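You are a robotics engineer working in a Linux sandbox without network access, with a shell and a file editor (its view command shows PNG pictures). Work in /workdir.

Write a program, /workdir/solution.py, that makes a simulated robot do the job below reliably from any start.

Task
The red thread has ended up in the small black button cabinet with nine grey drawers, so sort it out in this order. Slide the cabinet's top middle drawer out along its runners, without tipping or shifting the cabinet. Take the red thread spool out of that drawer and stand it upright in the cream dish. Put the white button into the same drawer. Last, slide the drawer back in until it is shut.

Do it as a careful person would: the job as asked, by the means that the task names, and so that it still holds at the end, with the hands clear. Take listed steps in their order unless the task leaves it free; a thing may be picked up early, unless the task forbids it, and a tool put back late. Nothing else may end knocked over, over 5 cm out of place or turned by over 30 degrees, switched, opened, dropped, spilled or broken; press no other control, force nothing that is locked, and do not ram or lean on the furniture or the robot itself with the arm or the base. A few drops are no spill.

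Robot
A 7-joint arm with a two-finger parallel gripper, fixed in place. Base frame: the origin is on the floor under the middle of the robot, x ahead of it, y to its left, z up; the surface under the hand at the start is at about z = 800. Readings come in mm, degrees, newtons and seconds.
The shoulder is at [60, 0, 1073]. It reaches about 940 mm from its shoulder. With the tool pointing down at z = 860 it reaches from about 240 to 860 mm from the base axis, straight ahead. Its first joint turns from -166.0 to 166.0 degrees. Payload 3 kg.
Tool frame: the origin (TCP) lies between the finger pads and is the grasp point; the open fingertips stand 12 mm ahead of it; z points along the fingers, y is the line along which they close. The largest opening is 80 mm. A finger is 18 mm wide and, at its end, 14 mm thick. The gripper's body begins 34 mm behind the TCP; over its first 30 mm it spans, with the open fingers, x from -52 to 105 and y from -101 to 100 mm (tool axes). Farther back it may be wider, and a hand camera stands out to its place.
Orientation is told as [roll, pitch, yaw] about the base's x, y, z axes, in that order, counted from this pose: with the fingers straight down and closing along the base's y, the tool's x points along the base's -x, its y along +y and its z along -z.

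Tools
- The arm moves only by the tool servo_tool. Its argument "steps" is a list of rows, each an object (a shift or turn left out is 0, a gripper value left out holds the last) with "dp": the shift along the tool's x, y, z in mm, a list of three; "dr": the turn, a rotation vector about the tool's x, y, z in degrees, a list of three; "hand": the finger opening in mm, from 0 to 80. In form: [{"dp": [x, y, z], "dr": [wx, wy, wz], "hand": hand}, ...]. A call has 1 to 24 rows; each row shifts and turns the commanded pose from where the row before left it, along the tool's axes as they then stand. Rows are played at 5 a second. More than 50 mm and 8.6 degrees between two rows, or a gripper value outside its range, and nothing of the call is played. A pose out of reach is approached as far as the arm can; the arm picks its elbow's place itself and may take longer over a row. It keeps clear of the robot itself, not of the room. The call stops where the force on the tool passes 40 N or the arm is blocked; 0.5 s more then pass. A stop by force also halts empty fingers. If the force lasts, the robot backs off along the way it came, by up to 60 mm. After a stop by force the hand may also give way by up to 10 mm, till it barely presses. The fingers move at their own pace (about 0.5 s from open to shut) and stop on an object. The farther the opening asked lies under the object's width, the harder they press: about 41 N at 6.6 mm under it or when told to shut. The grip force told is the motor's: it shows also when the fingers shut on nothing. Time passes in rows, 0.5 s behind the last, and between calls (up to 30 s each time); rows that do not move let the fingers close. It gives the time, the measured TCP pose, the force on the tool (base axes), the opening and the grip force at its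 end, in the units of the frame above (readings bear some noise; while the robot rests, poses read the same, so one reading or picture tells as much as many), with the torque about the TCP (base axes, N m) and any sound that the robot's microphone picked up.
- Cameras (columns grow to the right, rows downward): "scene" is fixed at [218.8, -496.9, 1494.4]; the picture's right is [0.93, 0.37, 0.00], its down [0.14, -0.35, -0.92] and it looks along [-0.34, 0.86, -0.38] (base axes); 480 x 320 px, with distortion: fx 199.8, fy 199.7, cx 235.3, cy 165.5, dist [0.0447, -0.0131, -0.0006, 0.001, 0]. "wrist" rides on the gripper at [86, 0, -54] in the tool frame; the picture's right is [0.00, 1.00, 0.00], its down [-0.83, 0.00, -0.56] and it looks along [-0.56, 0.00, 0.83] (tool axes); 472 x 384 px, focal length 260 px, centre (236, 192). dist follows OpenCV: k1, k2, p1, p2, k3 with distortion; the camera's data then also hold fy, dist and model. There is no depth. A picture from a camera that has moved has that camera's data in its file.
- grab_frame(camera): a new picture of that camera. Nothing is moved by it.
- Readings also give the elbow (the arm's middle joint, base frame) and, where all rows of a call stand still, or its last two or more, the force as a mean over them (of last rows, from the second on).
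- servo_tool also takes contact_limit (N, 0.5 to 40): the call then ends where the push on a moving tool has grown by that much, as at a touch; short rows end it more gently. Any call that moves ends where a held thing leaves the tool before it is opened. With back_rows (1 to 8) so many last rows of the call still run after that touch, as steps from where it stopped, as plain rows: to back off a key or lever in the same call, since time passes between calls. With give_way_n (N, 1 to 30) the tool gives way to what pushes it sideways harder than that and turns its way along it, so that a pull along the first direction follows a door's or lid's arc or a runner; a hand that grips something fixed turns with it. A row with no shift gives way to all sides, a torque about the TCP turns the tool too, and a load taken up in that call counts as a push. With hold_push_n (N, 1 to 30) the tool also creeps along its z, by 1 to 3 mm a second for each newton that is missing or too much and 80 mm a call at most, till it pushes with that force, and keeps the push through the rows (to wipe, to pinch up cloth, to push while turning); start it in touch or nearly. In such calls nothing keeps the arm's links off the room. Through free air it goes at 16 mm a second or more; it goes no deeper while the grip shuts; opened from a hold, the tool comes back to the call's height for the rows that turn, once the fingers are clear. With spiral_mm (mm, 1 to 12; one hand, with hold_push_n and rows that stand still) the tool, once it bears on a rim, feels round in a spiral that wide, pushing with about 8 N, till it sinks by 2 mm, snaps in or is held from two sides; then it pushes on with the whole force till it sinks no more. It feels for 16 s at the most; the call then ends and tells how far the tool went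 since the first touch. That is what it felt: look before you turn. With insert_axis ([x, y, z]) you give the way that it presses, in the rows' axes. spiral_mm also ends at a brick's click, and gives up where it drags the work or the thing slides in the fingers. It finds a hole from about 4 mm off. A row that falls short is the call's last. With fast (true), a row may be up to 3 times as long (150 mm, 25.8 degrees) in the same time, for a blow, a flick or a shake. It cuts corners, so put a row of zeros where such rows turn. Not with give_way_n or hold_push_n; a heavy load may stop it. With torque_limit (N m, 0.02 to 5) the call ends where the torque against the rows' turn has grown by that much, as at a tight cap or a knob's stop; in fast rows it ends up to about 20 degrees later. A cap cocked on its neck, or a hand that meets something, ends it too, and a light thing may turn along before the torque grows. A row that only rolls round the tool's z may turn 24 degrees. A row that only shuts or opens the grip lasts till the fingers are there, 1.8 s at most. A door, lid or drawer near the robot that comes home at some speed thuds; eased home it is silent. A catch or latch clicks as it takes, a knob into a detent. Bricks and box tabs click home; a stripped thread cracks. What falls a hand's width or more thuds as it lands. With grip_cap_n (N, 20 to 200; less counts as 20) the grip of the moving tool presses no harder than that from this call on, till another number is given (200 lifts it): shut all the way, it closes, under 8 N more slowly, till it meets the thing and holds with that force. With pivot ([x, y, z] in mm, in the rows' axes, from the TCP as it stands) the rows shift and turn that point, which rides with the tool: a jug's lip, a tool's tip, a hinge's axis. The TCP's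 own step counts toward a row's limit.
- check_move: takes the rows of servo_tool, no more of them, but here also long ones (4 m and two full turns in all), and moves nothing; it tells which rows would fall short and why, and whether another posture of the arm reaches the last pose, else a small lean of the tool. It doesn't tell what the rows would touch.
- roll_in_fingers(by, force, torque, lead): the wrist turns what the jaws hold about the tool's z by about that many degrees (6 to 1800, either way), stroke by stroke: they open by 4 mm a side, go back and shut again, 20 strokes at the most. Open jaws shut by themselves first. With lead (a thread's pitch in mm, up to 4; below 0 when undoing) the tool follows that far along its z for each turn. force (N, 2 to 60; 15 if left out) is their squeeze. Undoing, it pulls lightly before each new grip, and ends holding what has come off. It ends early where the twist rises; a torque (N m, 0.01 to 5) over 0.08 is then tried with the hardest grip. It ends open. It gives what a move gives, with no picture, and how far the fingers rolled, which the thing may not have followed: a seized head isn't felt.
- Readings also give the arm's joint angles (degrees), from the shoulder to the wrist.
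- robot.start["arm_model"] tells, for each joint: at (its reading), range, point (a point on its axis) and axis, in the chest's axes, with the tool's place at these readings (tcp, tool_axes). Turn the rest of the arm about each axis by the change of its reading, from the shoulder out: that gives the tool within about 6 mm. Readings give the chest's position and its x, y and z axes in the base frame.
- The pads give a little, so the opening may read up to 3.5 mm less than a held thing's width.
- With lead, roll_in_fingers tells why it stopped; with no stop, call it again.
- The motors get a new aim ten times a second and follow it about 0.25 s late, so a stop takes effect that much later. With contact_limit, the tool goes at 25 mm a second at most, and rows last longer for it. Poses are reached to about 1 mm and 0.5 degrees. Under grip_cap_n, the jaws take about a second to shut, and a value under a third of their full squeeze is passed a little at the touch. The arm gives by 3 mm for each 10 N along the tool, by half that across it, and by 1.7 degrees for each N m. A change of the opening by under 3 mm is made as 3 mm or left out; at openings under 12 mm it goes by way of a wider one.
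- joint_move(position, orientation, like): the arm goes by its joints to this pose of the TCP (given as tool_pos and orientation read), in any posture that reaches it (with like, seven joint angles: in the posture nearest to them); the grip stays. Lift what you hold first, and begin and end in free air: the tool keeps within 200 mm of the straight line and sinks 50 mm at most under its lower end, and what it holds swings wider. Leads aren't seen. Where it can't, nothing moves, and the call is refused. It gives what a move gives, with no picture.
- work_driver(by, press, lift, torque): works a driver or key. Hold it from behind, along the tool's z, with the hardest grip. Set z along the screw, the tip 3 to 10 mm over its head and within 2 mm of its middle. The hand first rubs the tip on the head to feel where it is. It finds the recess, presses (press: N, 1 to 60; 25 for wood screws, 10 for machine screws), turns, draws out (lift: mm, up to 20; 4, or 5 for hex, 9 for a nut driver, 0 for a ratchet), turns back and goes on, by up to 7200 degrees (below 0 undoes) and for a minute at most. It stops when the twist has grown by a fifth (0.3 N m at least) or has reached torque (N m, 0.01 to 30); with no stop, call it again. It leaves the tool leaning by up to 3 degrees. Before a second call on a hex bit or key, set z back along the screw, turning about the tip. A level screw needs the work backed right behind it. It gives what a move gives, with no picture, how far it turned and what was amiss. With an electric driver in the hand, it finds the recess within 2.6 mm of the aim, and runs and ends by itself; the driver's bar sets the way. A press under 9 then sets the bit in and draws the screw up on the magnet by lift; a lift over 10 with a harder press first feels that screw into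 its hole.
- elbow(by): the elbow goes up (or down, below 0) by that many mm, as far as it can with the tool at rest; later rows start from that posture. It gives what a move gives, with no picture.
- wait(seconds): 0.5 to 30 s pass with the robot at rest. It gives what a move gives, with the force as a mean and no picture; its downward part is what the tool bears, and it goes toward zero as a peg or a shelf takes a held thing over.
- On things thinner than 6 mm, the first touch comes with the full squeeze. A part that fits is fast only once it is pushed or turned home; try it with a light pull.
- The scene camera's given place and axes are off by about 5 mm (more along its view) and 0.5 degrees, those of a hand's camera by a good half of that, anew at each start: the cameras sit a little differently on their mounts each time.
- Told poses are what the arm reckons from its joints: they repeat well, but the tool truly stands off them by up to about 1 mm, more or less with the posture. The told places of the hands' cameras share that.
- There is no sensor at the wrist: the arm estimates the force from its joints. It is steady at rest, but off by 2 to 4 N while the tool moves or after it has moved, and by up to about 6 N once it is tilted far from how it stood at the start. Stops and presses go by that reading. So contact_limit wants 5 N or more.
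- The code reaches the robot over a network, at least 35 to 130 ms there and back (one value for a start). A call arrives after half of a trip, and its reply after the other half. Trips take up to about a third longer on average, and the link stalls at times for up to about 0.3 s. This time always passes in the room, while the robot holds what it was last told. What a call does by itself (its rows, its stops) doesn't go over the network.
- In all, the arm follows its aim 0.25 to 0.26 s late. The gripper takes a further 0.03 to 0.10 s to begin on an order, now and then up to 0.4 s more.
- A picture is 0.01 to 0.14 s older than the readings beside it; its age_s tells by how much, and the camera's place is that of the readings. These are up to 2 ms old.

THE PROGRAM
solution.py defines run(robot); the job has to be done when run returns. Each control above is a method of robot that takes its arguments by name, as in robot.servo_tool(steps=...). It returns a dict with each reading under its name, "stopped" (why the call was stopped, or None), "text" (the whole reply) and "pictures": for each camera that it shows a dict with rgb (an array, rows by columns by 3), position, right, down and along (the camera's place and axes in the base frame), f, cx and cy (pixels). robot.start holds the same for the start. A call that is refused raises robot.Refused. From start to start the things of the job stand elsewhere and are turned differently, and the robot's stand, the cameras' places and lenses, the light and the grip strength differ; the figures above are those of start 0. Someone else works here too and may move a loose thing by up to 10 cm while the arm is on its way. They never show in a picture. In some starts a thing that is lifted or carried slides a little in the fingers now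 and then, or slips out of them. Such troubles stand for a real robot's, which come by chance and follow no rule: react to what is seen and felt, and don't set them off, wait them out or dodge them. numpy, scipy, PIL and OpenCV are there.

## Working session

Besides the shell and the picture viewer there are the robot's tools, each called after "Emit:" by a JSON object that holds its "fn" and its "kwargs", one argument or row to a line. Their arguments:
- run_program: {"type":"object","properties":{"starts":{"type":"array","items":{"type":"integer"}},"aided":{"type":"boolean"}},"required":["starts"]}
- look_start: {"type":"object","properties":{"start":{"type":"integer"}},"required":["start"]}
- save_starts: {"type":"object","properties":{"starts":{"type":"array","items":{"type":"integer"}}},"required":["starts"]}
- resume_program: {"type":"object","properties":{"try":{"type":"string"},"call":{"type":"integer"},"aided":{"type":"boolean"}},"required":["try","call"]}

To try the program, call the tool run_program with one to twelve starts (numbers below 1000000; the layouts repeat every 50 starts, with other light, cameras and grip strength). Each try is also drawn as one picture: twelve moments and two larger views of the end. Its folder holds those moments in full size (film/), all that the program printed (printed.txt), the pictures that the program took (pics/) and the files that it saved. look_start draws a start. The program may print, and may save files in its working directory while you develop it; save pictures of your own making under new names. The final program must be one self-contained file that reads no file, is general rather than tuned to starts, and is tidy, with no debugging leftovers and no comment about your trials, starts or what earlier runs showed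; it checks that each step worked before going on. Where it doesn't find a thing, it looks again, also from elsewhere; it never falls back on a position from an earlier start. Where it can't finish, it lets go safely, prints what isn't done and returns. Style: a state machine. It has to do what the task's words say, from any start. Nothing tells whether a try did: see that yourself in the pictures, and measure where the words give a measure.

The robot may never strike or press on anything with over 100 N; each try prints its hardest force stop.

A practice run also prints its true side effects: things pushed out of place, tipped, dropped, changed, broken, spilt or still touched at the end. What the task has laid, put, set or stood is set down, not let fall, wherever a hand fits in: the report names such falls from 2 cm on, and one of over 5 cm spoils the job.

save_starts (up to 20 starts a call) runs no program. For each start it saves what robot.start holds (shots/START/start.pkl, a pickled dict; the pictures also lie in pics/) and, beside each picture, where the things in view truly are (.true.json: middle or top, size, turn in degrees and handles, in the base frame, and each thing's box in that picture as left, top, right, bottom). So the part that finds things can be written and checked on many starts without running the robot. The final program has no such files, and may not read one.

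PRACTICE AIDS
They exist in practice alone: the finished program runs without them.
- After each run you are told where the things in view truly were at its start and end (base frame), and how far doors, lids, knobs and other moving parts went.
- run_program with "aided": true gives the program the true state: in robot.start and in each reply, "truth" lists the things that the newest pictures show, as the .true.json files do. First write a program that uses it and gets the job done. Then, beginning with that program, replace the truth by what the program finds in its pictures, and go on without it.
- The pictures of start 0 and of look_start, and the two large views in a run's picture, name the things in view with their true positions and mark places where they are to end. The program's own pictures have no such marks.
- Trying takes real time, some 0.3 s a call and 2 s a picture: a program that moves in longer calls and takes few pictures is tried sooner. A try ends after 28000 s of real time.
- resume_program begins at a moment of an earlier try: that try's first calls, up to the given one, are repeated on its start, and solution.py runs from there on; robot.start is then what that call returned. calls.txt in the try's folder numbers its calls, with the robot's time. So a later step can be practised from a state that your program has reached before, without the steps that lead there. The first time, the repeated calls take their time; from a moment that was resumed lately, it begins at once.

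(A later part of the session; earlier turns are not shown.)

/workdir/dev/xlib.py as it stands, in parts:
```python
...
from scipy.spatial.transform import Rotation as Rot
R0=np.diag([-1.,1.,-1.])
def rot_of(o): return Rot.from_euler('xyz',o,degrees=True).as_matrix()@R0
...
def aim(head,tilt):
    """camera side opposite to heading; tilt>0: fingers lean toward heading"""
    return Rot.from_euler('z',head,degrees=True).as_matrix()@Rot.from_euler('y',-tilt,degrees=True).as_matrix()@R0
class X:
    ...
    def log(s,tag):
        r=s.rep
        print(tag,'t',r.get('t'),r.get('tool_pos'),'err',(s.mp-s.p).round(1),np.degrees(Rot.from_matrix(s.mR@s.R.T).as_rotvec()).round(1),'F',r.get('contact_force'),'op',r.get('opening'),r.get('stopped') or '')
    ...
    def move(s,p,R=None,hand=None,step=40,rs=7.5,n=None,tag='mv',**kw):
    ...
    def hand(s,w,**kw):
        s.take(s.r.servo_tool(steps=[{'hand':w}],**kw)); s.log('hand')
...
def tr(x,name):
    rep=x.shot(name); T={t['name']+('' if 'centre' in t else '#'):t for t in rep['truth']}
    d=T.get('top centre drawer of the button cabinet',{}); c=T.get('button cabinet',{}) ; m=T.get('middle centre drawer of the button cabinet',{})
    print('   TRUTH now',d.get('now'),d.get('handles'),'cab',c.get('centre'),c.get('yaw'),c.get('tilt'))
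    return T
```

Emit:
{"fn": "run_program", "kwargs": {
  "starts": [25,0,1],
  "aided": true
}}

```text
start 25: the program ran to its end; ended at 52 s after 33 calls; force stops 0; side effects: none; picture: runs/007_start25/film.png
truly, at the start (base frame, mm): top centre drawer of the button cabinet middle [330.0, 668.0, 987.0], slid to 0.0 (shut 0.0, open 115.0); button dish top [294.0, 454.0, 806.0], turned -116.0 degrees; button middle [238.0, 356.0, 802.0], turned 68.0 degrees; top left drawer of the button cabinet middle [231.0, 668.0, 987.0], slid to 0.0 (shut 0.0, open 115.0)
truly, at the end (base frame, mm): top centre drawer of the button cabinet middle [330.0, 666.0, 987.0], slid to 1.6 (shut 0.0, open 115.0); top left drawer of the button cabinet middle [231.0, 667.0, 987.0], slid to 0.0 (shut 0.0, open 115.0); top right drawer of the button cabinet middle [429.0, 667.0, 987.0], slid to 0.0 (shut 0.0, open 115.0); middle centre drawer of the button cabinet middle [330.0, 667.0, 908.0], slid to 0.0 (shut 0.0, open 115.0); button cabinet middle [330.0, 674.0, 920.0], turned -90.0 degrees; middle left drawer of the button cabinet middle [231.0, 667.0, 908.0], slid to 0.0 (shut 0.0, open 115.0); middle right drawer of the button cabinet middle [429.0, 667.0, 908.0], slid to 0.0 (shut 0.0, open 115.0); bottom centre drawer of the button cabinet middle [330.0, 667.0, 830.0], slid to 0.0 (shut 0.0, open 115.0); bottom left drawer of the button cabinet middle [231.0, 667.0, 830.0], slid to 0.0 (shut 0.0, open 115.0); bottom right drawer of the button cabinet middle [429.0, 667.0, 830.0], slid to 0.0 (shut 0.0, open 115.0); button middle [550.0, 370.0, 802.0], turned -90.0 degrees; crochet square middle [625.0, 540.0, 810.0], its own corners [[560.0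, 596.0, 810.0], [569.0, 475.0, 810.0], [690.0, 484.0, 810.0], [681.0, 605.0, 810.0]], 100% lying open; basket for finished work middle [700.0, 540.0, 865.0], turned 0.0 degrees
truly, parts that move: top centre drawer of the button cabinet slides from 0 (shut) to 115 (open) mm: 0 at the start, 0 to 105 on the way, 1.6 at the end; top left drawer of the button cabinet slides from 0 (shut) to 115 (open) mm: 0 at the start, 0 to 0 on the way, 0 at the end; top right drawer of the button cabinet slides from 0 (shut) to 115 (open) mm: 0 at the start, 0 to 0 on the way, 0 at the end; middle centre drawer of the button cabinet slides from 0 (shut) to 115 (open) mm: 0 at the start, 0 to 0 on the way, 0 at the end; middle left drawer of the button cabinet slides from 0 (shut) to 115 (open) mm: 0 at the start, 0 to 0 on the way, 0 at the end; middle right drawer of the button cabinet slides from 0 (shut) to 115 (open) mm: 0 at the start, 0 to 0 on the way, 0 at the end; bottom centre drawer of the button cabinet slides from 0 (shut) to 115 (open) mm: 0 at the start, 0 to 0 on the way, 0 at the end; bottom left drawer of the button cabinet slides from 0 (shut) to 115 (open) mm: 0 at the start, 0 to 0 on the way, 0 at the end
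0.1] F [0.5, 0.8, 3.7] op 54.7 
pull t 13.5 [329.8, 475.2, 1002.8] err [-0.2  0.2  0.8] [0.1 0.  0. ] F [1.0, 4.1, 2.1] op 54.7 
   TRUTH now 103.3 [[329.0, 469.0, 1003.0]] cab [330.0, 674.0, 920.0] -90.0 0
push t 18.3 [330.5, 577.9, 1002.7] err [ 0.5 -2.1  0.7] [ 0.  -0.   0.2] F [1.3, -3.6, 3.4] op 54.7 
   TRUTH now 1.1 [[330.0, 572.0, 1003.0]] cab [330.0, 675.0, 920.0] -90.0 0
hand t 19.4 [330.1, 579.2, 1001.7] err [ 0.1 -0.8 -0.3] [ 0.  -0.   0.2] F [0.2, -0.5, 0.0] op 68.0 
mv t 20.5 [330.3, 545.4, 1051.3] err [ 0.3 -0.2 -0.8] [ 0.  -0.   0.2] F [0.5, 1.5, 1.5] op 68.0 
   TRUTH now 1.0 [[330.0, 572.0, 1003.0]] cab [330.0, 675.0, 920.0] -90.0 0
mv t 21.9 [330.1, 578.6, 1003.0] err [ 0.1 -0.4  0. ] [ 0.  -0.   0.2] F [0.2, -1.4, 0.8] op 68.0 
hand t 23.4 [330.1, 578.4, 1002.7] err [ 0.1 -0.6 -0.3] [ 0.  -0.   0.1] F [0.3, -1.1, 0.6] op 54.7 
press 2 t 24.1 [330.1, 578.4, 1002.7] err [ 0.1 -0.6  1.7] [ 0.  -0.   0.1] F [0.0, -1.3, 4.2] op 54.7 
pull t 28.9 [329.8, 474.5, 1002.7] err [-0.2  0.5  1.7] [0.2 0.  0.1] F [0.4, 4.2, 3.0] op 54.7 
   TRUTH now 104.4 [[330.0, 468.0, 1003.0]] cab [330.0, 674.0, 920.0] -90.0 0
push t 33.7 [330.1, 577.4, 1002.7] err [ 0.1 -1.6  1.7] [0.1 0.  0.2] F [-1.8, -4.2, 5.3] op 54.7 
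   TRUTH now 2.0 [[330.0, 570.0, 1003.0]] cab [330.0, 674.0, 920.0] -90.0 0
hand t 35.2 [330.1, 577.8, 1002.7] err [ 0.1 -1.2  1.7] [0.1 0.  0.1] F [-1.4, -1.1, 2.0] op 68.0 
mv t 36.3 [330.4, 544.3, 1051.3] err [ 0.4 -0.3 -0.8] [0.1 0.  0.2] F [-0.3, 0.2, 1.5] op 68.0 
   TRUTH now 1.7 [[330.0, 571.0, 1003.0]] cab [330.0, 674.0, 920.0] -90.0 0
mv t 37.7 [330.3, 577.2, 1002.6] err [ 0.3 -0.8 -0.4] [0.1 0.  0.1] F [1.0, 0.0, 1.0] op 68.0 
hand t 39.2 [330.3, 577.1, 1002.4] err [ 0.3 -0.9 -0.6] [0.1 0.  0.1] F [1.4, -0.2, 0.9] op 54.7 
press 3 t 40.0 [330.3, 577.1, 1002.4] err [ 0.3 -0.9  2.4] [0.2 0.  0.1] F [1.5, -2.0, 6.5] op 54.7 
pull t 44.8 [329.9, 473.6, 1002.6] err [-0.1  0.6  2.6] [0.4 0.  0.1] F [1.6, 2.1, 5.2] op 54.7 
   TRUTH now 105.0 [[330.0, 467.0, 1003.0]] cab [330.0, 674.0, 920.0] -90.0 0
push t 49.6 [330.0, 577.1, 1002.5] err [ 0.  -0.9  2.5] [0.3 0.1 0.3] F [-0.7, -4.9, 5.8] op 54.7 
   TRUTH now 1.6 [[330.0, 571.0, 1003.0]] cab [330.0, 674.0, 920.0] -90.0 0
hand t 51.0 [330.1, 577.1, 1002.5] err [ 0.1 -0.9  2.5] [0.2 0.1 0.3] F [1.1, -1.8, 0.3] op 67.7 
mv t 52.1 [329.6, 543.7, 1052.1] err [-0.4  0.1 -0. ] [-0.2 -0.2  0.1] F [0.4, 0.4, 1.3] op 67.7 
   TRUTH now 1.6 [[330.0, 571.0, 1003.0]] cab [330.0, 674.0, 920.0] -90.0 0

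start 0: the program ran to its end; ended at 52 s after 33 calls; force stops 0; side effects: none; picture: runs/007_start0/film.png
truly, at the start (base frame, mm): top centre drawer of the button cabinet middle [280.0, 718.0, 987.0], slid to 0.0 (shut 0.0, open 115.0); button dish top [298.0, 512.0, 806.0], turned 45.0 degrees; button middle [261.0, 392.0, 802.0], turned 27.0 degrees
truly, at the end (base frame, mm): top centre drawer of the button cabinet middle [279.0, 717.0, 987.0], slid to 0.0 (shut 0.0, open 115.0); button dish top [298.0, 512.0, 806.0], turned 45.0 degrees; top right drawer of the button cabinet middle [378.0, 716.0, 987.0], slid to 0.0 (shut 0.0, open 115.0); top left drawer of the button cabinet middle [181.0, 718.0, 987.0], slid to 0.0 (shut 0.0, open 115.0); middle centre drawer of the button cabinet middle [279.0, 717.0, 908.0], slid to 0.0 (shut 0.0, open 115.0); button cabinet middle [279.0, 724.0, 920.0], turned -90.0 degrees; middle right drawer of the button cabinet middle [378.0, 716.0, 908.0], slid to 0.0 (shut 0.0, open 115.0); middle left drawer of the button cabinet middle [181.0, 718.0, 908.0], slid to 0.0 (shut 0.0, open 115.0); bottom centre drawer of the button cabinet middle [279.0, 717.0, 830.0], slid to 0.0 (shut 0.0, open 115.0); button dish middle [298.0, 512.0, 813.0], turned 45.0 degrees; bottom right drawer of the button cabinet middle [378.0, 716.0, 830.0], slid to 0.0 (shut 0.0, open 115.0); bottom left drawer of the button cabinet middle [181.0, 718.0, 830.0], slid to 0.0 (shut 0.0, open 115.0); crochet square middle [575.0, 590.0, 810.0], its own corners [[510.0, 646.0, 810.0], [519.0, 525.0, 810.0], [640.0, 534.0, 810.0], [631.0, 655.0, 810.0]], 100% lying open; basket for finished work middle [650.0, 590.0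, 865.0], turned 0.0 degrees; top left chest drawer middle [406.0, 522.0, 643.0], slid to 0.0 (shut 0.0, open 343.0)
truly, parts that move: top centre drawer of the button cabinet slides from 0 (shut) to 115 (open) mm: 0 at the start, 0 to 104.6 on the way, 0 at the end; top left drawer of the button cabinet slides from 0 (shut) to 115 (open) mm: 0 at the start, 0 to 0 on the way, 0 at the end; top right drawer of the button cabinet slides from 0 (shut) to 115 (open) mm: 0 at the start, 0 to 0 on the way, 0 at the end; middle centre drawer of the button cabinet slides from 0 (shut) to 115 (open) mm: 0 at the start, 0 to 0 on the way, 0 at the end; middle left drawer of the button cabinet slides from 0 (shut) to 115 (open) mm: 0 at the start, 0 to 0 on the way, 0 at the end; middle right drawer of the button cabinet slides from 0 (shut) to 115 (open) mm: 0 at the start, 0 to 0 on the way, 0 at the end; bottom centre drawer of the button cabinet slides from 0 (shut) to 115 (open) mm: 0 at the start, 0 to 0 on the way, 0 at the end; bottom left drawer of the button cabinet slides from 0 (shut) to 115 (open) mm: 0 at the start, 0 to 0 on the way, 0 at the end
54.7 
pull t 13.5 [280.1, 524.9, 1002.4] err [ 0.1 -0.1  0.4] [ 0.1 -0.3 -0. ] F [0.6, 0.5, 2.5] op 54.7 
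   TRUTH now 103.7 [[279.0, 518.0, 1003.0]] cab [280.0, 724.0, 920.0] -90.0 0
push t 18.4 [279.9, 629.9, 1002.3] err [-0.1 -0.1  0.3] [ 0.  -0.2 -0.1] F [-1.5, -2.9, 1.5] op 54.7 
   TRUTH now -0.0 [[279.0, 623.0, 1003.0]] cab [280.0, 725.0, 920.0] -90.0 0
hand t 19.4 [279.9, 629.9, 1002.2] err [-0.1 -0.1  0.2] [ 0.  -0.2 -0.1] F [0.2, -0.9, 0.5] op 67.7 
mv t 20.3 [280.0, 595.4, 1051.4] err [ 0.  -0.2 -0.7] [ 0.  -0.2 -0.1] F [1.0, -0.6, 0.1] op 67.7 
   TRUTH now 0.0 [[279.0, 623.0, 1003.0]] cab [280.0, 725.0, 920.0] -90.0 0
mv t 22.1 [279.5, 629.9, 1003.4] err [ 0.5 -0.1  0.4] [ 0.  -0.2 -0.1] F [-0.3, -0.3, 0.1] op 67.7 
hand t 23.5 [279.6, 629.6, 1003.2] err [ 0.6 -0.4  0.2] [-0.1 -0.2 -0.1] F [-0.1, -0.6, 0.4] op 54.7 
press 2 t 24.3 [279.6, 629.6, 1003.2] err [ 0.6 -0.4  2.2] [ 0.1 -0.2  0.1] F [-0.7, -1.0, 3.0] op 54.7 
pull t 29.1 [278.3, 525.8, 1002.9] err [-0.7  0.8  1.9] [ 0.2 -0.2  0.1] F [-0.6, 1.4, 5.1] op 54.7 
   TRUTH now 103.2 [[278.0, 519.0, 1003.0]] cab [279.0, 724.0, 920.0] -91.0 0
push t 33.9 [279.5, 629.4, 1003.0] err [ 0.5 -0.6  2. ] [ 0.1 -0.4  0. ] F [-0.7, -3.1, 4.8] op 54.7 
   TRUTH now -0.0 [[279.0, 622.0, 1003.0]] cab [280.0, 724.0, 920.0] -90.0 0
hand t 35.4 [279.5, 629.4, 1002.9] err [ 0.5 -0.6  1.9] [ 0.1 -0.4  0.1] F [0.2, 0.0, 1.4] op 67.7 
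mv t 36.5 [278.6, 595.6, 1052.1] err [-0.4  0.  -0. ] [-0.1  0.1  0.1] F [0.2, -0.2, 1.5] op 67.7 
   TRUTH now 0.0 [[279.0, 622.0, 1003.0]] cab [280.0, 724.0, 920.0] -91.0 0
mv t 37.9 [279.4, 629.1, 1003.1] err [0.4 0.1 0.1] [-0.1  0.1  0.1] F [0.0, 0.0, 1.9] op 67.7 
hand t 39.4 [279.4, 629.6, 1003.2] err [0.4 0.6 0.2] [-0.1  0.1  0.2] F [0.7, -0.4, 2.2] op 54.7 
press 3 t 40.1 [279.4, 629.6, 1003.1] err [0.4 0.6 3.1] [0.1 0.1 0.2] F [-0.9, -0.7, 6.4] op 54.7 
pull t 44.9 [278.5, 524.3, 1002.6] err [-0.5  0.3  2.6] [ 0.2 -0.1  0.3] F [-2.4, -0.7, 6.0] op 54.7 
   TRUTH now 104.6 [[278.0, 517.0, 1003.0]] cab [279.0, 724.0, 920.0] -90.0 0
push t 49.7 [279.4, 629.1, 1002.5] err [0.4 0.1 2.5] [ 0.1 -0.2  0.2] F [-1.1, -2.9, 5.6] op 54.7 
   TRUTH now 0.1 [[279.0, 622.0, 1003.0]] cab [279.0, 724.0, 920.0] -90.0 0
hand t 51.2 [279.4, 629.1, 1002.5] err [0.4 0.1 2.5] [ 0.1 -0.2  0.2] F [-0.2, -0.9, 0.5] op 67.7 
mv t 52.3 [278.9, 595.1, 1051.8] err [-0.1  0.5 -0.3] [ 0.1 -0.2 -0.3] F [0.0, -0.9, 1.2] op 67.7 
   TRUTH now 0.0 [[279.0, 622.0, 1003.0]] cab [279.0, 724.0, 920.0] -90.0 0

start 1: the program ran to its end; ended at 54 s after 33 calls; force stops 0; side effects: none; picture: runs/007_start1/film.png
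truly, at the start (base frame, mm): top centre drawer of the button cabinet middle [330.0, 718.0, 987.0], slid to 0.0 (shut 0.0, open 115.0); button dish top [382.0, 525.0, 806.0], turned -175.0 degrees; button middle [264.0, 604.0, 802.0], turned -118.0 degrees; top left drawer of the button cabinet middle [231.0, 718.0, 987.0], slid to 0.0 (shut 0.0, open 115.0)
truly, at the end (base frame, mm): top centre drawer of the button cabinet middle [335.0, 715.0, 987.0], slid to 13.3 (shut 0.0, open 115.0); button dish top [382.0, 525.0, 806.0], turned -175.0 degrees; top left drawer of the button cabinet middle [237.0, 730.0, 987.0], slid to 0.0 (shut 0.0, open 115.0); top right drawer of the button cabinet middle [434.0, 725.0, 987.0], slid to 0.0 (shut 0.0, open 115.0); middle centre drawer of the button cabinet middle [335.0, 728.0, 908.0], slid to 0.0 (shut 0.0, open 115.0); button cabinet middle [335.0, 735.0, 920.0], turned -92.0 degrees; middle left drawer of the button cabinet middle [237.0, 730.0, 908.0], slid to 0.0 (shut 0.0, open 115.0); middle right drawer of the button cabinet middle [434.0, 725.0, 908.0], slid to 0.0 (shut 0.0, open 115.0); button dish middle [382.0, 525.0, 813.0], turned -175.0 degrees; bottom centre drawer of the button cabinet middle [335.0, 728.0, 830.0], slid to 0.0 (shut 0.0, open 115.0); bottom left drawer of the button cabinet middle [237.0, 730.0, 830.0], slid to 0.0 (shut 0.0, open 115.0); bottom right drawer of the button cabinet middle [434.0, 725.0, 830.0], slid to 0.0 (shut 0.0, open 115.0); crochet square middle [625.0, 590.0, 810.0], its own corners [[560.0, 646.0, 810.0], [569.0, 525.0, 810.0], [690.0, 534.0, 810.0], [681.0, 655.0, 810.0]], 100% lying open; basket for finished work middle [700.0, 590.0, 865.0], turned 0.0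 degrees; top left chest drawer middle [456.0, 522.0, 643.0], slid to 0.0 (shut 0.0, open 343.0)
truly, parts that move: top centre drawer of the button cabinet slides from 0 (shut) to 115 (open) mm: 0 at the start, 0 to 104 on the way, 13.3 at the end; top left drawer of the button cabinet slides from 0 (shut) to 115 (open) mm: 0 at the start, 0 to 0 on the way, 0 at the end; top right drawer of the button cabinet slides from 0 (shut) to 115 (open) mm: 0 at the start, 0 to 0 on the way, 0 at the end; middle centre drawer of the button cabinet slides from 0 (shut) to 115 (open) mm: 0 at the start, 0 to 0 on the way, 0 at the end; middle right drawer of the button cabinet slides from 0 (shut) to 115 (open) mm: 0 at the start, 0 to 0 on the way, 0 at the end; middle left drawer of the button cabinet slides from 0 (shut) to 115 (open) mm: 0 at the start, 0 to 0 on the way, 0 at the end; bottom centre drawer of the button cabinet slides from 0 (shut) to 115 (open) mm: 0 at the start, 0 to 0 on the way, 0 at the end; bottom right drawer of the button cabinet slides from 0 (shut) to 115 (open) mm: 0 at the start, 0 to 0 on the way, 0 at the end
9 [328.8, 524.9, 1002.4] err [-1.2 -0.1  0.4] [-0.1 -0.1  0. ] F [0.4, 5.8, -1.2] op 55.1 
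   TRUTH now 90.3 [[329.0, 518.0, 1003.0]] cab [330.0, 711.0, 920.0] -90.0 0
push t 18.8 [330.8, 628.0, 1002.5] err [ 0.8 -2.   0.5] [-0.2  0.   0. ] F [1.1, -3.0, 0.9] op 55.1 
   TRUTH now 45.5 [[331.0, 622.0, 1003.0]] cab [332.0, 769.0, 920.0] -90.0 0
hand t 20.3 [330.8, 628.0, 1002.4] err [ 0.8 -2.   0.4] [-0.2  0.   0. ] F [-1.1, 1.1, -1.5] op 68.1 
mv t 21.4 [329.9, 595.1, 1051.7] err [-0.1 -0.5 -0.4] [-0.2  0.   0. ] F [0.5, 0.8, -0.2] op 68.1 
   TRUTH now 45.4 [[331.0, 622.0, 1003.0]] cab [332.0, 769.0, 920.0] -90.0 0
mv t 22.9 [331.4, 628.3, 1002.5] err [ 0.4 -0.7 -0.5] [-0.2  0.1  0.1] F [-0.4, 0.8, -1.1] op 68.1 
hand t 24.4 [331.1, 628.7, 1002.4] err [ 0.1 -0.3 -0.6] [-0.2  0.1 -0. ] F [2.1, 2.9, -1.2] op 55.1 
press 2 t 25.2 [331.1, 628.7, 1002.4] err [ 0.1 -0.3  1.4] [-0.1  0.1 -0. ] F [0.1, 1.4, 2.4] op 55.1 
pull t 30.0 [330.0, 524.5, 1002.1] err [-1.   0.5  1.1] [-0.1 -0.1  0.1] F [-2.0, 2.9, 1.3] op 54.8 
   TRUTH now 78.2 [[330.0, 518.0, 1003.0]] cab [332.0, 698.0, 920.0] -91.0 0
push t 34.9 [331.1, 627.3, 1001.9] err [ 0.1 -1.7  0.9] [-0.2  0.1 -0. ] F [0.0, -1.6, 1.8] op 54.8 
   TRUTH now 8.5 [[331.0, 620.0, 1003.0]] cab [333.0, 731.0, 920.0] -91.0 0
hand t 36.4 [331.1, 627.2, 1001.8] err [ 0.1 -1.8  0.8] [-0.2  0.1 -0. ] F [-0.2, 0.9, -1.0] op 67.7 
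mv t 37.5 [330.3, 594.9, 1051.5] err [-0.7  0.3 -0.6] [-0.2  0.1 -0. ] F [-0.4, 1.6, -0.7] op 67.7 
   TRUTH now 8.5 [[331.0, 621.0, 1003.0]] cab [333.0, 731.0, 920.0] -91.0 0
mv t 39.0 [330.7, 628.2, 1002.1] err [-0.3  0.2 -0.9] [-0.2  0.1 -0.1] F [0.2, 1.5, -0.1] op 67.7 
hand t 40.5 [330.8, 628.1, 1002.0] err [-0.2  0.1 -1. ] [-0.3  0.1 -0.1] F [0.1, 1.8, 0.4] op 54.8 
press 3 t 41.3 [330.8, 628.1, 1001.9] err [-0.2  0.1  1.9] [-0.1  0.1 -0.1] F [-0.3, 1.6, 3.7] op 54.8 
pull t 46.3 [329.9, 523.5, 1001.2] err [-1.1  0.5  1.2] [ 0.1 -0.1  0. ] F [-2.2, 5.1, 2.9] op 54.8 
   TRUTH now 104.0 [[330.0, 517.0, 1002.0]] cab [334.0, 723.0, 920.0] -91.0 0
push t 51.2 [332.7, 626.2, 1001.3] err [ 1.7 -1.8  1.3] [-0.  -0.1 -0.2] F [0.9, -2.9, 2.6] op 54.8 
   TRUTH now 13.4 [[332.0, 619.0, 1003.0]] cab [335.0, 735.0, 920.0] -92.0 0
hand t 52.7 [332.8, 626.2, 1001.2] err [ 1.8 -1.8  1.2] [-0.  -0.1 -0.2] F [-1.4, 0.4, -0.8] op 67.7 
mv t 53.7 [330.1, 593.3, 1050.7] err [-0.9 -0.3 -1.4] [-0.  -0.2 -0.2] F [-0.8, 0.6, -1.2] op 67.7 
   TRUTH now 13.3 [[332.0, 619.0, 1003.0]] cab [335.0, 735.0, 920.0] -92.0 0
```

```bash
cd /workdir; python3 - <<'E'
s=open('dev/xlib.py').read()
s=s.replace("R0=np.diag","""import builtins
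def print(*a):
    with open('log.txt','a') as f: builtins.print(*a,file=f)
R0=np.diag""",1)
s+='''
def away(x):
    x.move([x.p[0],min(x.p[1],420),1250],aim(90,20),hand=80); x.move([250,400,1400],aim(110,60))
'''
open('dev/xlib.py','w').write(s)
E
cat > dev/e5.py <<'E'
def run(robot):
    x=X(robot)
    R=aim(90,35)
    x.move([280,440,1200],aim(90,10)); T=tr(x,'a')
    h=np.array(T['top centre drawer of the button cabinet']['handles'][0])+[0,7,0]
    x.move(h-60*R[:,2],R,hand=68)
    x.move(h,R,step=15)
    x.hand(0)
    z0=x.mp[2]
    b=np.array([0,0,z0-1003-2.5])
    x.move(h+b,R,tag='press')
    for d in (20,40,60,80,100):
        x.move(h+b+[0,-d,0],R,step=4,tag='pull')
        if d in (40,100): tr(x,'p')
    b[2]-=2.5
    for d in (80,60,40,20,5):
        x.move(h+b+[0,-d,0],R,step=4,tag='push')
    tr(x,'q')
    x.hand(68)
    x.move(x.p-60*R[:,2],R); away(x)
E
cat dev/xlib.py dev/e5.py > solution.py
```

```text
(no output)
```

Emit:
{"fn": "run_program", "kwargs": {
  "starts": [1,2,3,4,5,6,7,8,9,10,51,101],
  "aided": true
}}

```text
start 1: the program ran to its end; ended at 32 s after 23 calls; force stops 0; side effects: none; picture: runs/008_start1/film.png
truly, at the start (base frame, mm): top centre drawer of the button cabinet middle [330.0, 718.0, 987.0], slid to 0.0 (shut 0.0, open 115.0); button dish top [382.0, 525.0, 806.0], turned -175.0 degrees; button middle [264.0, 604.0, 802.0], turned -118.0 degrees; top left drawer of the button cabinet middle [231.0, 718.0, 987.0], slid to 0.0 (shut 0.0, open 115.0)
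truly, at the end (base frame, mm): top centre drawer of the button cabinet middle [330.0, 713.0, 987.0], slid to 4.2 (shut 0.0, open 115.0); button dish top [382.0, 525.0, 806.0], turned -175.0 degrees
truly, parts that move: top centre drawer of the button cabinet slides from 0 (shut) to 115 (open) mm: 0 at the start, 0 to 95 on the way, 4.2 at the end; top left drawer of the button cabinet slides from 0 (shut) to 115 (open) mm: 0 at the start, 0 to 0 on the way, 0 at the end; top right drawer of the button cabinet slides from 0 (shut) to 115 (open) mm: 0 at the start, 0 to 0 on the way, 0 at the end; middle left drawer of the button cabinet slides from 0 (shut) to 115 (open) mm: 0 at the start, 0 to 0 on the way, 0 at the end; middle centre drawer of the button cabinet slides from 0 (shut) to 115 (open) mm: 0 at the start, 0 to 0 on the way, 0 at the end; middle right drawer of the button cabinet slides from 0 (shut) to 115 (open) mm: 0 at the start, 0 to 0 on the way, 0 at the end; bottom centre drawer of the button cabinet slides from 0 (shut) to 115 (open) mm: 0 at the start, 0 to 0 on the way, 0 at the end; bottom right drawer of the button cabinet slides from 0 (shut) to 115 (open) mm: 0 at the start, 0 to 0 on the way, 0 at the end

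start 2: the program ran to its end; ended at 32 s after 23 calls; force stops 0; side effects: none; picture: runs/008_start2/film.png
truly, at the start (base frame, mm): top centre drawer of the button cabinet middle [280.0, 718.0, 987.0], slid to 0.0 (shut 0.0, open 115.0); button dish top [315.0, 533.0, 806.0], turned -36.0 degrees
truly, at the end (base frame, mm): top centre drawer of the button cabinet middle [279.0, 713.0, 987.0], slid to 3.3 (shut 0.0, open 115.0); button dish top [315.0, 533.0, 806.0], turned -36.0 degrees
truly, parts that move: top centre drawer of the button cabinet slides from 0 (shut) to 115 (open) mm: 0 at the start, 0 to 97.3 on the way, 3.3 at the end; top left drawer of the button cabinet slides from 0 (shut) to 115 (open) mm: 0 at the start, 0 to 0 on the way, 0 at the end; top right drawer of the button cabinet slides from 0 (shut) to 115 (open) mm: 0 at the start, 0 to 0 on the way, 0 at the end; middle centre drawer of the button cabinet slides from 0 (shut) to 115 (open) mm: 0 at the start, 0 to 0 on the way, 0 at the end; middle left drawer of the button cabinet slides from 0 (shut) to 115 (open) mm: 0 at the start, 0 to 0 on the way, 0 at the end; middle right drawer of the button cabinet slides from 0 (shut) to 115 (open) mm: 0 at the start, 0 to 0 on the way, 0 at the end; bottom centre drawer of the button cabinet slides from 0 (shut) to 115 (open) mm: 0 at the start, 0 to 0 on the way, 0 at the end; bottom left drawer of the button cabinet slides from 0 (shut) to 115 (open) mm: 0 at the start, 0 to 0 on the way, 0 at the end

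start 3: the program ran to its end; ended at 33 s after 23 calls; force stops 0; side effects: none; picture: runs/008_start3/film.png
truly, at the start (base frame, mm): top centre drawer of the button cabinet middle [280.0, 718.0, 987.0], slid to 0.0 (shut 0.0, open 115.0); button dish top [276.0, 419.0, 806.0], turned -10.0 degrees; button middle [184.0, 482.0, 802.0], turned 15.0 degrees; top left drawer of the button cabinet middle [181.0, 718.0, 987.0], slid to 0.0 (shut 0.0, open 115.0); top right drawer of the button cabinet middle [379.0, 718.0, 987.0], slid to 0.0 (shut 0.0, open 115.0); middle left drawer of the button cabinet middle [181.0, 718.0, 908.0], slid to 0.0 (shut 0.0, open 115.0)
truly, at the end (base frame, mm): top centre drawer of the button cabinet middle [281.0, 713.0, 987.0], slid to 4.9 (shut 0.0, open 115.0); button dish top [276.0, 419.0, 806.0], turned -10.0 degrees
truly, parts that move: top centre drawer of the button cabinet slides from 0 (shut) to 115 (open) mm: 0 at the start, 0 to 97.9 on the way, 4.9 at the end; top left drawer of the button cabinet slides from 0 (shut) to 115 (open) mm: 0 at the start, 0 to 0 on the way, 0 at the end; top right drawer of the button cabinet slides from 0 (shut) to 115 (open) mm: 0 at the start, 0 to 0 on the way, 0 at the end; middle left drawer of the button cabinet slides from 0 (shut) to 115 (open) mm: 0 at the start, 0 to 0 on the way, 0 at the end; middle centre drawer of the button cabinet slides from 0 (shut) to 115 (open) mm: 0 at the start, 0 to 0 on the way, 0 at the end; middle right drawer of the button cabinet slides from 0 (shut) to 115 (open) mm: 0 at the start, 0 to 0 on the way, 0 at the end; bottom centre drawer of the button cabinet slides from 0 (shut) to 115 (open) mm: 0 at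 the start, 0 to 0 on the way, 0 at the end; bottom right drawer of the button cabinet slides from 0 (shut) to 115 (open) mm: 0 at the start, 0 to 0 on the way, 0 at the end

start 4: the program ran to its end; ended at 30 s after 23 calls; force stops 0; side effects: none; picture: runs/008_start4/film.png
truly, at the start (base frame, mm): top centre drawer of the button cabinet middle [230.0, 668.0, 987.0], slid to 0.0 (shut 0.0, open 115.0); button dish top [307.0, 475.0, 806.0], turned 75.0 degrees; button middle [130.0, 325.0, 802.0], turned 94.0 degrees; top left drawer of the button cabinet middle [131.0, 668.0, 987.0], slid to 0.0 (shut 0.0, open 115.0)
truly, at the end (base frame, mm): top centre drawer of the button cabinet middle [229.0, 663.0, 987.0], slid to 4.6 (shut 0.0, open 115.0); button dish top [307.0, 475.0, 806.0], turned 75.0 degrees
truly, parts that move: top centre drawer of the button cabinet slides from 0 (shut) to 115 (open) mm: 0 at the start, 0 to 97.8 on the way, 4.6 at the end; top left drawer of the button cabinet slides from 0 (shut) to 115 (open) mm: 0 at the start, 0 to 0 on the way, 0 at the end; top right drawer of the button cabinet slides from 0 (shut) to 115 (open) mm: 0 at the start, 0 to 0 on the way, 0 at the end; middle right drawer of the button cabinet slides from 0 (shut) to 115 (open) mm: 0 at the start, 0 to 0 on the way, 0 at the end; middle centre drawer of the button cabinet slides from 0 (shut) to 115 (open) mm: 0 at the start, 0 to 0 on the way, 0 at the end; middle left drawer of the button cabinet slides from 0 (shut) to 115 (open) mm: 0 at the start, 0 to 0 on the way, 0 at the end; bottom right drawer of the button cabinet slides from 0 (shut) to 115 (open) mm: 0 at the start, 0 to 0 on the way, 0 at the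 end; bottom centre drawer of the button cabinet slides from 0 (shut) to 115 (open) mm: 0 at the start, 0 to 0 on the way, 0 at the end

start 5: the program ran to its end; ended at 33 s after 23 calls; force stops 0; side effects: none; picture: runs/008_start5/film.png
truly, at the start (base frame, mm): top centre drawer of the button cabinet middle [230.0, 768.0, 987.0], slid to 0.0 (shut 0.0, open 115.0); button dish top [287.0, 609.0, 806.0], turned -166.0 degrees
truly, at the end (base frame, mm): top centre drawer of the button cabinet middle [233.0, 762.0, 987.0], slid to 1.4 (shut 0.0, open 115.0); button dish top [287.0, 609.0, 806.0], turned -166.0 degrees
truly, parts that move: top centre drawer of the button cabinet slides from 0 (shut) to 115 (open) mm: 0 at the start, 0 to 92 on the way, 1.4 at the end; top right drawer of the button cabinet slides from 0 (shut) to 115 (open) mm: 0 at the start, 0 to 0 on the way, 0 at the end; top left drawer of the button cabinet slides from 0 (shut) to 115 (open) mm: 0 at the start, 0 to 0 on the way, 0 at the end; middle right drawer of the button cabinet slides from 0 (shut) to 115 (open) mm: 0 at the start, 0 to 0 on the way, 0 at the end; middle centre drawer of the button cabinet slides from 0 (shut) to 115 (open) mm: 0 at the start, 0 to 0 on the way, 0 at the end; middle left drawer of the button cabinet slides from 0 (shut) to 115 (open) mm: 0 at the start, 0 to 0 on the way, 0 at the end; bottom centre drawer of the button cabinet slides from 0 (shut) to 115 (open) mm: 0 at the start, 0 to 0 on the way, 0 at the end; bottom right drawer of the button cabinet slides from 0 (shut) to 115 (open) mm: 0 at the start, 0 to 0 on the way, 0 at the end

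start 6: the program ran to its end; ended at 33 s after 23 calls; force stops 0; side effects: none; picture: runs/008_start6/film.png
truly, at the start (base frame, mm): top centre drawer of the button cabinet middle [280.0, 718.0, 987.0], slid to 0.0 (shut 0.0, open 115.0); button dish top [320.0, 510.0, 806.0], turned 33.0 degrees; button middle [160.0, 549.0, 802.0], turned -3.0 degrees; top left drawer of the button cabinet middle [181.0, 718.0, 987.0], slid to 0.0 (shut 0.0, open 115.0)
truly, at the end (base frame, mm): top centre drawer of the button cabinet middle [280.0, 713.0, 987.0], slid to 3.2 (shut 0.0, open 115.0); button dish top [320.0, 510.0, 806.0], turned 33.0 degrees
truly, parts that move: top centre drawer of the button cabinet slides from 0 (shut) to 115 (open) mm: 0 at the start, 0 to 98 on the way, 3.2 at the end; top left drawer of the button cabinet slides from 0 (shut) to 115 (open) mm: 0 at the start, 0 to 0 on the way, 0 at the end; top right drawer of the button cabinet slides from 0 (shut) to 115 (open) mm: 0 at the start, 0 to 0 on the way, 0 at the end; middle centre drawer of the button cabinet slides from 0 (shut) to 115 (open) mm: 0 at the start, 0 to 0 on the way, 0 at the end; middle left drawer of the button cabinet slides from 0 (shut) to 115 (open) mm: 0 at the start, 0 to 0 on the way, 0 at the end; middle right drawer of the button cabinet slides from 0 (shut) to 115 (open) mm: 0 at the start, 0 to 0 on the way, 0 at the end; bottom centre drawer of the button cabinet slides from 0 (shut) to 115 (open) mm: 0 at the start, 0 to 0 on the way, 0 at the end; bottom left drawer of the button cabinet slides from 0 (shut) to 115 (open) mm: 0 at the start, 0 to 0 on the way, 0 at the end

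start 7: the program ran to its end; ended at 31 s after 23 calls; force stops 0; side effects: none; picture: runs/008_start7/film.png
truly, at the start (base frame, mm): top centre drawer of the button cabinet middle [280.0, 718.0, 987.0], slid to 0.0 (shut 0.0, open 115.0); button dish top [369.0, 550.0, 806.0], turned -54.0 degrees
truly, at the end (base frame, mm): top centre drawer of the button cabinet middle [281.0, 712.0, 987.0], slid to 5.1 (shut 0.0, open 115.0); button dish top [369.0, 550.0, 806.0], turned -54.0 degrees
truly, parts that move: top centre drawer of the button cabinet slides from 0 (shut) to 115 (open) mm: 0 at the start, 0 to 97.5 on the way, 5.1 at the end; top left drawer of the button cabinet slides from 0 (shut) to 115 (open) mm: 0 at the start, 0 to 0 on the way, 0 at the end; top right drawer of the button cabinet slides from 0 (shut) to 115 (open) mm: 0 at the start, 0 to 0 on the way, 0 at the end; middle centre drawer of the button cabinet slides from 0 (shut) to 115 (open) mm: 0 at the start, 0 to 0 on the way, 0 at the end; middle left drawer of the button cabinet slides from 0 (shut) to 115 (open) mm: 0 at the start, 0 to 0 on the way, 0 at the end; middle right drawer of the button cabinet slides from 0 (shut) to 115 (open) mm: 0 at the start, 0 to 0 on the way, 0 at the end; bottom centre drawer of the button cabinet slides from 0 (shut) to 115 (open) mm: 0 at the start, 0 to 0 on the way, 0 at the end; bottom right drawer of the button cabinet slides from 0 (shut) to 115 (open) mm: 0 at the start, 0 to 0 on the way, 0 at the end

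start 8: the program ran to its end; ended at 30 s after 23 calls; force stops 0; side effects: none; picture: runs/008_start8/film.png
truly, at the start (base frame, mm): top centre drawer of the button cabinet middle [330.0, 718.0, 987.0], slid to 0.0 (shut 0.0, open 115.0); button dish top [325.0, 549.0, 806.0], turned -105.0 degrees; button middle [267.0, 396.0, 802.0], turned 49.0 degrees; top left drawer of the button cabinet middle [231.0, 718.0, 987.0], slid to 0.0 (shut 0.0, open 115.0)
truly, at the end (base frame, mm): top centre drawer of the button cabinet middle [330.0, 712.0, 987.0], slid to 5.5 (shut 0.0, open 115.0); button dish top [325.0, 549.0, 806.0], turned -105.0 degrees
truly, parts that move: top centre drawer of the button cabinet slides from 0 (shut) to 115 (open) mm: 0 at the start, 0 to 99.6 on the way, 5.5 at the end; top left drawer of the button cabinet slides from 0 (shut) to 115 (open) mm: 0 at the start, 0 to 0 on the way, 0 at the end; top right drawer of the button cabinet slides from 0 (shut) to 115 (open) mm: 0 at the start, 0 to 0 on the way, 0 at the end; middle left drawer of the button cabinet slides from 0 (shut) to 115 (open) mm: 0 at the start, 0 to 0 on the way, 0 at the end; middle centre drawer of the button cabinet slides from 0 (shut) to 115 (open) mm: 0 at the start, 0 to 0 on the way, 0 at the end; middle right drawer of the button cabinet slides from 0 (shut) to 115 (open) mm: 0 at the start, 0 to 0 on the way, 0 at the end; bottom centre drawer of the button cabinet slides from 0 (shut) to 115 (open) mm: 0 at the start, 0 to 0 on the way, 0 at the end; bottom left drawer of the button cabinet slides from 0 (shut) to 115 (open) mm: 0 at the start, 0 to 0 on the way, 0 at the end

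start 9: the program ran to its end; ended at 31 s after 23 calls; force stops 0; side effects: none; picture: runs/008_start9/film.png
truly, at the start (base frame, mm): top centre drawer of the button cabinet middle [280.0, 718.0, 987.0], slid to 0.0 (shut 0.0, open 115.0); button dish top [284.0, 535.0, 806.0], turned 91.0 degrees; button middle [196.0, 478.0, 802.0], turned -83.0 degrees
truly, at the end (base frame, mm): top centre drawer of the button cabinet middle [280.0, 713.0, 987.0], slid to 4.3 (shut 0.0, open 115.0); button dish top [284.0, 535.0, 806.0], turned 91.0 degrees; button middle [196.0, 478.0, 802.0], turned -83.0 degrees
truly, parts that move: top centre drawer of the button cabinet slides from 0 (shut) to 115 (open) mm: 0 at the start, 0 to 99.2 on the way, 4.3 at the end; top left drawer of the button cabinet slides from 0 (shut) to 115 (open) mm: 0 at the start, 0 to 0 on the way, 0 at the end; top right drawer of the button cabinet slides from 0 (shut) to 115 (open) mm: 0 at the start, 0 to 0 on the way, 0 at the end; middle centre drawer of the button cabinet slides from 0 (shut) to 115 (open) mm: 0 at the start, 0 to 0 on the way, 0 at the end; middle left drawer of the button cabinet slides from 0 (shut) to 115 (open) mm: 0 at the start, 0 to 0 on the way, 0 at the end; middle right drawer of the button cabinet slides from 0 (shut) to 115 (open) mm: 0 at the start, 0 to 0 on the way, 0 at the end; bottom centre drawer of the button cabinet slides from 0 (shut) to 115 (open) mm: 0 at the start, 0 to 0 on the way, 0 at the end; bottom left drawer of the button cabinet slides from 0 (shut) to 115 (open) mm: 0 at the start, 0 to 0 on the way, 0 at the end

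start 10: the program ran to its end; ended at 31 s after 23 calls; force stops 0; side effects: none; picture: runs/008_start10/film.png
truly, at the start (base frame, mm): top centre drawer of the button cabinet middle [230.0, 718.0, 987.0], slid to 0.0 (shut 0.0, open 115.0); button dish top [322.0, 475.0, 806.0], turned -87.0 degrees; button middle [199.0, 488.0, 802.0], turned 56.0 degrees; top left drawer of the button cabinet middle [131.0, 718.0, 987.0], slid to 0.0 (shut 0.0, open 115.0)
truly, at the end (base frame, mm): top centre drawer of the button cabinet middle [230.0, 713.0, 987.0], slid to 5.6 (shut 0.0, open 115.0); button dish top [322.0, 475.0, 806.0], turned -87.0 degrees; button middle [199.0, 488.0, 802.0], turned 56.0 degrees
truly, parts that move: top centre drawer of the button cabinet slides from 0 (shut) to 115 (open) mm: 0 at the start, 0 to 99.3 on the way, 5.6 at the end; top left drawer of the button cabinet slides from 0 (shut) to 115 (open) mm: 0 at the start, 0 to 0 on the way, 0 at the end; top right drawer of the button cabinet slides from 0 (shut) to 115 (open) mm: 0 at the start, 0 to 0 on the way, 0 at the end; middle right drawer of the button cabinet slides from 0 (shut) to 115 (open) mm: 0 at the start, 0 to 0 on the way, 0 at the end; middle centre drawer of the button cabinet slides from 0 (shut) to 115 (open) mm: 0 at the start, 0 to 0 on the way, 0 at the end; middle left drawer of the button cabinet slides from 0 (shut) to 115 (open) mm: 0 at the start, 0 to 0 on the way, 0 at the end; bottom centre drawer of the button cabinet slides from 0 (shut) to 115 (open) mm: 0 at the start, 0 to 0 on the way, 0 at the end; bottom right drawer of the button cabinet slides from 0 (shut) to 115 (open) mm: 0 at the start, 0 to 0 on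 the way, 0 at the end

start 51: the program ran to its end; ended at 33 s after 23 calls; force stops 0; side effects: none; picture: runs/008_start51/film.png
truly, at the start (base frame, mm): top centre drawer of the button cabinet middle [330.0, 718.0, 987.0], slid to 0.0 (shut 0.0, open 115.0); button dish top [382.0, 525.0, 806.0], turned -175.0 degrees; button middle [264.0, 604.0, 802.0], turned -118.0 degrees
truly, at the end (base frame, mm): top centre drawer of the button cabinet middle [330.0, 713.0, 987.0], slid to 5.3 (shut 0.0, open 115.0); button dish top [382.0, 525.0, 806.0], turned -175.0 degrees; button middle [264.0, 604.0, 802.0], turned -118.0 degrees
truly, parts that move: top centre drawer of the button cabinet slides from 0 (shut) to 115 (open) mm: 0 at the start, 0 to 99.9 on the way, 5.3 at the end; top left drawer of the button cabinet slides from 0 (shut) to 115 (open) mm: 0 at the start, 0 to 0 on the way, 0 at the end; top right drawer of the button cabinet slides from 0 (shut) to 115 (open) mm: 0 at the start, 0 to 0 on the way, 0 at the end; middle left drawer of the button cabinet slides from 0 (shut) to 115 (open) mm: 0 at the start, 0 to 0 on the way, 0 at the end; middle centre drawer of the button cabinet slides from 0 (shut) to 115 (open) mm: 0 at the start, 0 to 0 on the way, 0 at the end; middle right drawer of the button cabinet slides from 0 (shut) to 115 (open) mm: 0 at the start, 0 to 0 on the way, 0 at the end; bottom centre drawer of the button cabinet slides from 0 (shut) to 115 (open) mm: 0 at the start, 0 to 0 on the way, 0 at the end; bottom left drawer of the button cabinet slides from 0 (shut) to 115 (open) mm: 0 at the start, 0 to 0 on the way, 0 at the end

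start 101: the program ran to its end; ended at 32 s after 23 calls; force stops 0; side effects: none; picture: runs/008_start101/film.png
truly, at the start (base frame, mm): top centre drawer of the button cabinet middle [330.0, 718.0, 987.0], slid to 0.0 (shut 0.0, open 115.0); button dish top [382.0, 525.0, 806.0], turned -175.0 degrees; top right drawer of the button cabinet middle [429.0, 718.0, 987.0], slid to 0.0 (shut 0.0, open 115.0)
truly, at the end (base frame, mm): top centre drawer of the button cabinet middle [330.0, 713.0, 987.0], slid to 4.4 (shut 0.0, open 115.0); button dish top [382.0, 525.0, 806.0], turned -175.0 degrees
truly, parts that move: top centre drawer of the button cabinet slides from 0 (shut) to 115 (open) mm: 0 at the start, 0 to 98.8 on the way, 4.4 at the end; top right drawer of the button cabinet slides from 0 (shut) to 115 (open) mm: 0 at the start, 0 to 0 on the way, 0 at the end; top left drawer of the button cabinet slides from 0 (shut) to 115 (open) mm: 0 at the start, 0 to 0 on the way, 0 at the end; middle left drawer of the button cabinet slides from 0 (shut) to 115 (open) mm: 0 at the start, 0 to 0 on the way, 0 at the end; middle centre drawer of the button cabinet slides from 0 (shut) to 115 (open) mm: 0 at the start, 0 to 0 on the way, 0 at the end; middle right drawer of the button cabinet slides from 0 (shut) to 115 (open) mm: 0 at the start, 0 to 0 on the way, 0 at the end; bottom centre drawer of the button cabinet slides from 0 (shut) to 115 (open) mm: 0 at the start, 0 to 0 on the way, 0 at the end; bottom right drawer of the button cabinet slides from 0 (shut) to 115 (open) mm: 0 at the start, 0 to 0 on the way, 0 at the end
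```

```bash
cd /workdir; python3 - <<'E'
import re,numpy as np
for s in [1,2,3,4,5,6,7,8,9,10,51,101]:
    L=open(f'runs/008_start{s}/log.txt').read().split('\n')
    F={'pull':[],'push':[],'press':[],'hand':[]};E={k:[] for k in F}; T=[]
    for l in L:
        k=l.split(' ')[0]
        if k in F:
            F[k].append(eval(re.search(r' F (\[.*?\])',l).group(1))); E[k].append([float(v) for v in re.search(r'err \[(.*?)\]',l).group(1).split()])
        if 'TRUTH' in l: T.append(float(re.search(r'now (\S+)',l).group(1)))
    a=np.mean(F['pull'],0); b=np.mean(F['push'],0)
    print(s,'now',T[1:],'pull',a.round(1),'push',b.round(1),'Fy/2',round((a[1]-b[1])/2,1),'Fz pull',[f[2] for f in F['pull']],'Fz push',[f[2] for f in F['push']],'ex',[e[0] for e in E['pull']])
E
```

```text
1 now [37.9, 95.0, 4.2] pull [0.8 5.4 3. ] push [-2.6 -4.1  8.4] Fy/2 4.7 Fz pull [4.4, 3.5, 3.9, 1.5, 1.9] Fz push [8.8, 8.2, 9.2, 8.7, 7.1] ex [0.0, 0.0, -0.1, -0.5, -0.6]
2 now [37.8, 97.3, 3.3] pull [-1.6  5.   3.9] push [-2.2 -3.1  8.8] Fy/2 4.1 Fz pull [3.2, 3.3, 3.3, 4.7, 4.8] Fz push [9.7, 9.5, 8.9, 8.1, 7.9] ex [0.0, 0.0, 0.2, 0.0, 0.0]
3 now [38.1, 97.9, 4.9] pull [-1.8  4.3  3.3] push [-3.1 -3.6  9.2] Fy/2 3.9 Fz pull [1.7, 2.7, 3.0, 4.4, 4.6] Fz push [9.9, 9.5, 9.3, 8.6, 8.5] ex [0.5, 0.5, 0.5, 0.6, 0.6]
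4 now [38.4, 97.8, 4.5] pull [0.6 3.1 5.3] push [ 0.1 -4.8 12.1] Fy/2 4.0 Fz pull [4.7, 4.7, 5.6, 6.4, 5.2] Fz push [13.5, 12.9, 12.5, 9.8, 11.8] ex [-0.3, -0.2, -0.4, -0.4, -0.7]
5 now [36.8, 92.0, 1.5] pull [-0.7  7.2  4.6] push [-2.8 -4.9  8.7] Fy/2 6.0 Fz pull [4.4, 5.6, 6.0, 3.7, 3.3] Fz push [9.3, 9.0, 8.7, 8.1, 8.5] ex [1.0, 1.1, 1.2, 1.0, 0.5]
6 now [38.1, 98.0, 3.1] pull [-0.6  2.4  3.7] push [-1.3 -2.6  9.6] Fy/2 2.5 Fz pull [3.6, 3.9, 3.8, 3.3, 4.1] Fz push [9.7, 10.1, 9.5, 8.9, 10.0] ex [0.4, 0.4, 0.5, 0.3, 0.4]
7 now [38.8, 97.5, 5.1] pull [-0.5  4.7  1.6] push [-3.1 -5.5  7.2] Fy/2 5.1 Fz pull [-0.1, 2.5, 0.3, 2.8, 2.5] Fz push [9.2, 7.3, 4.9, 6.7, 7.7] ex [0.2, 0.0, 0.1, 0.2, -0.2]
8 now [39.4, 99.6, 5.5] pull [0.1 2.  3.9] push [-2.4 -3.8  8.7] Fy/2 2.9 Fz pull [4.7, 2.6, 3.8, 4.3, 3.9] Fz push [8.7, 9.3, 9.4, 7.4, 8.5] ex [0.1, 0.1, 0.0, 0.0, -0.3]
9 now [38.6, 99.2, 4.3] pull [-0.6  2.6  2.9] push [-0.9 -4.8  7.8] Fy/2 3.7 Fz pull [2.9, 1.9, 3.3, 2.7, 3.5] Fz push [7.9, 9.1, 6.6, 8.0, 7.6] ex [-0.2, -0.2, -0.5, -0.6, -0.7]
10 now [39.7, 99.3, 5.5] pull [-0.9  4.6  4.3] push [-0.7  0.6  9.6] Fy/2 2.0 Fz pull [0.8, 4.3, 6.6, 5.6, 4.4] Fz push [10.1, 9.4, 9.8, 9.6, 9.0] ex [0.1, 0.1, 0.1, 0.1, -0.2]
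51 now [39.6, 99.9, 5.3] pull [0.8 1.5 4.3] push [ 0.3 -1.5  8.5] Fy/2 1.5 Fz pull [2.6, 3.6, 4.3, 5.3, 5.7] Fz push [9.1, 8.2, 8.7, 8.1, 8.4] ex [0.1, 0.0, 0.1, 0.2, 0.1]
101 now [39.2, 98.8, 4.4] pull [0.5 3.6 3.3] push [-0.8 -1.7  8.5] Fy/2 2.6 Fz pull [2.0, 1.5, 3.3, 4.7, 5.0] Fz push [11.1, 7.5, 7.8, 8.5, 7.6] ex [0.6, 0.4, 0.4, 0.3, 0.1]
```

```bash
cd /workdir; cat > dev/e6.py <<'E'
def run(robot):
    x=X(robot)
    R=aim(90,35)
    x.move([280,440,1200],aim(90,10)); T=tr(x,'a')
    for b0,b1,tw,step in [(4,4,0,4),(6,4,0,4),(4,4,2,4),(6,5,4,4),(4,4,0,1.5),(4,4,0,10)]:
        print('VARIANT',b0,b1,tw,step)
        h=np.array(T['top centre drawer of the button cabinet']['handles'][0])+[0,8,0]
        x.move(h-60*R[:,2],R,hand=68)
        x.move(h,R,step=15)
        x.hand(0)
        z0=x.mp[2]-h[2]
        Rt=aim(90,35-tw)
        x.move(h+[0,0,z0-b0],Rt,tag='press',n=2)
        x.move(h+[0,-50,z0-(b0+b1)/2],Rt,step=step,tag='pull'); tr(x,'p')
        x.move(h+[0,-100,z0-b1],Rt,step=step,tag='pull'); tr(x,'p')
        x.move(h+[0,-85,z0-5],R,step=4)
        x.move(h+[0,-5,z0-6],R,step=4,tag='push')
        x.move(h+[0,1,z0-2],R,step=2,tag='push')
        x.hand(68)
        x.move(x.p-60*R[:,2],R); T=tr(x,'q')
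    away(x)
E
cat dev/xlib.py dev/e6.py > solution.py
```

```text
(no output)
```

Emit:
{"fn": "run_program", "kwargs": {
  "starts": [5],
  "aided": true
}}

```text
start 5: the program ran to its end; ended at 147 s after 90 calls; force stops 0; side effects: none; picture: runs/009_start5/film.png
truly, at the start (base frame, mm): top centre drawer of the button cabinet middle [230.0, 768.0, 987.0], slid to 0.0 (shut 0.0, open 115.0); button dish top [287.0, 609.0, 806.0], turned -166.0 degrees
truly, at the end (base frame, mm): top centre drawer of the button cabinet middle [254.0, 770.0, 987.0], slid to 0.0 (shut 0.0, open 115.0); button dish top [287.0, 609.0, 806.0], turned -166.0 degrees
truly, parts that move: top centre drawer of the button cabinet slides from 0 (shut) to 115 (open) mm: 0 at the start, 0 to 90.9 on the way, 0 at the end; top right drawer of the button cabinet slides from 0 (shut) to 115 (open) mm: 0 at the start, 0 to 0 on the way, 0 at the end; top left drawer of the button cabinet slides from 0 (shut) to 115 (open) mm: 0 at the start, 0 to 0 on the way, 0 at the end; middle right drawer of the button cabinet slides from 0 (shut) to 115 (open) mm: 0 at the start, 0 to 0 on the way, 0 at the end; middle centre drawer of the button cabinet slides from 0 (shut) to 115 (open) mm: 0 at the start, 0 to 0 on the way, 0 at the end; middle left drawer of the button cabinet slides from 0 (shut) to 115 (open) mm: 0 at the start, 0 to 0 on the way, 0 at the end; bottom centre drawer of the button cabinet slides from 0 (shut) to 115 (open) mm: 0 at the start, 0 to 0 on the way, 0 at the end; bottom right drawer of the button cabinet slides from 0 (shut) to 115 (open) mm: 0 at the start, 0 to 0 on the way, 0 at the end
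```

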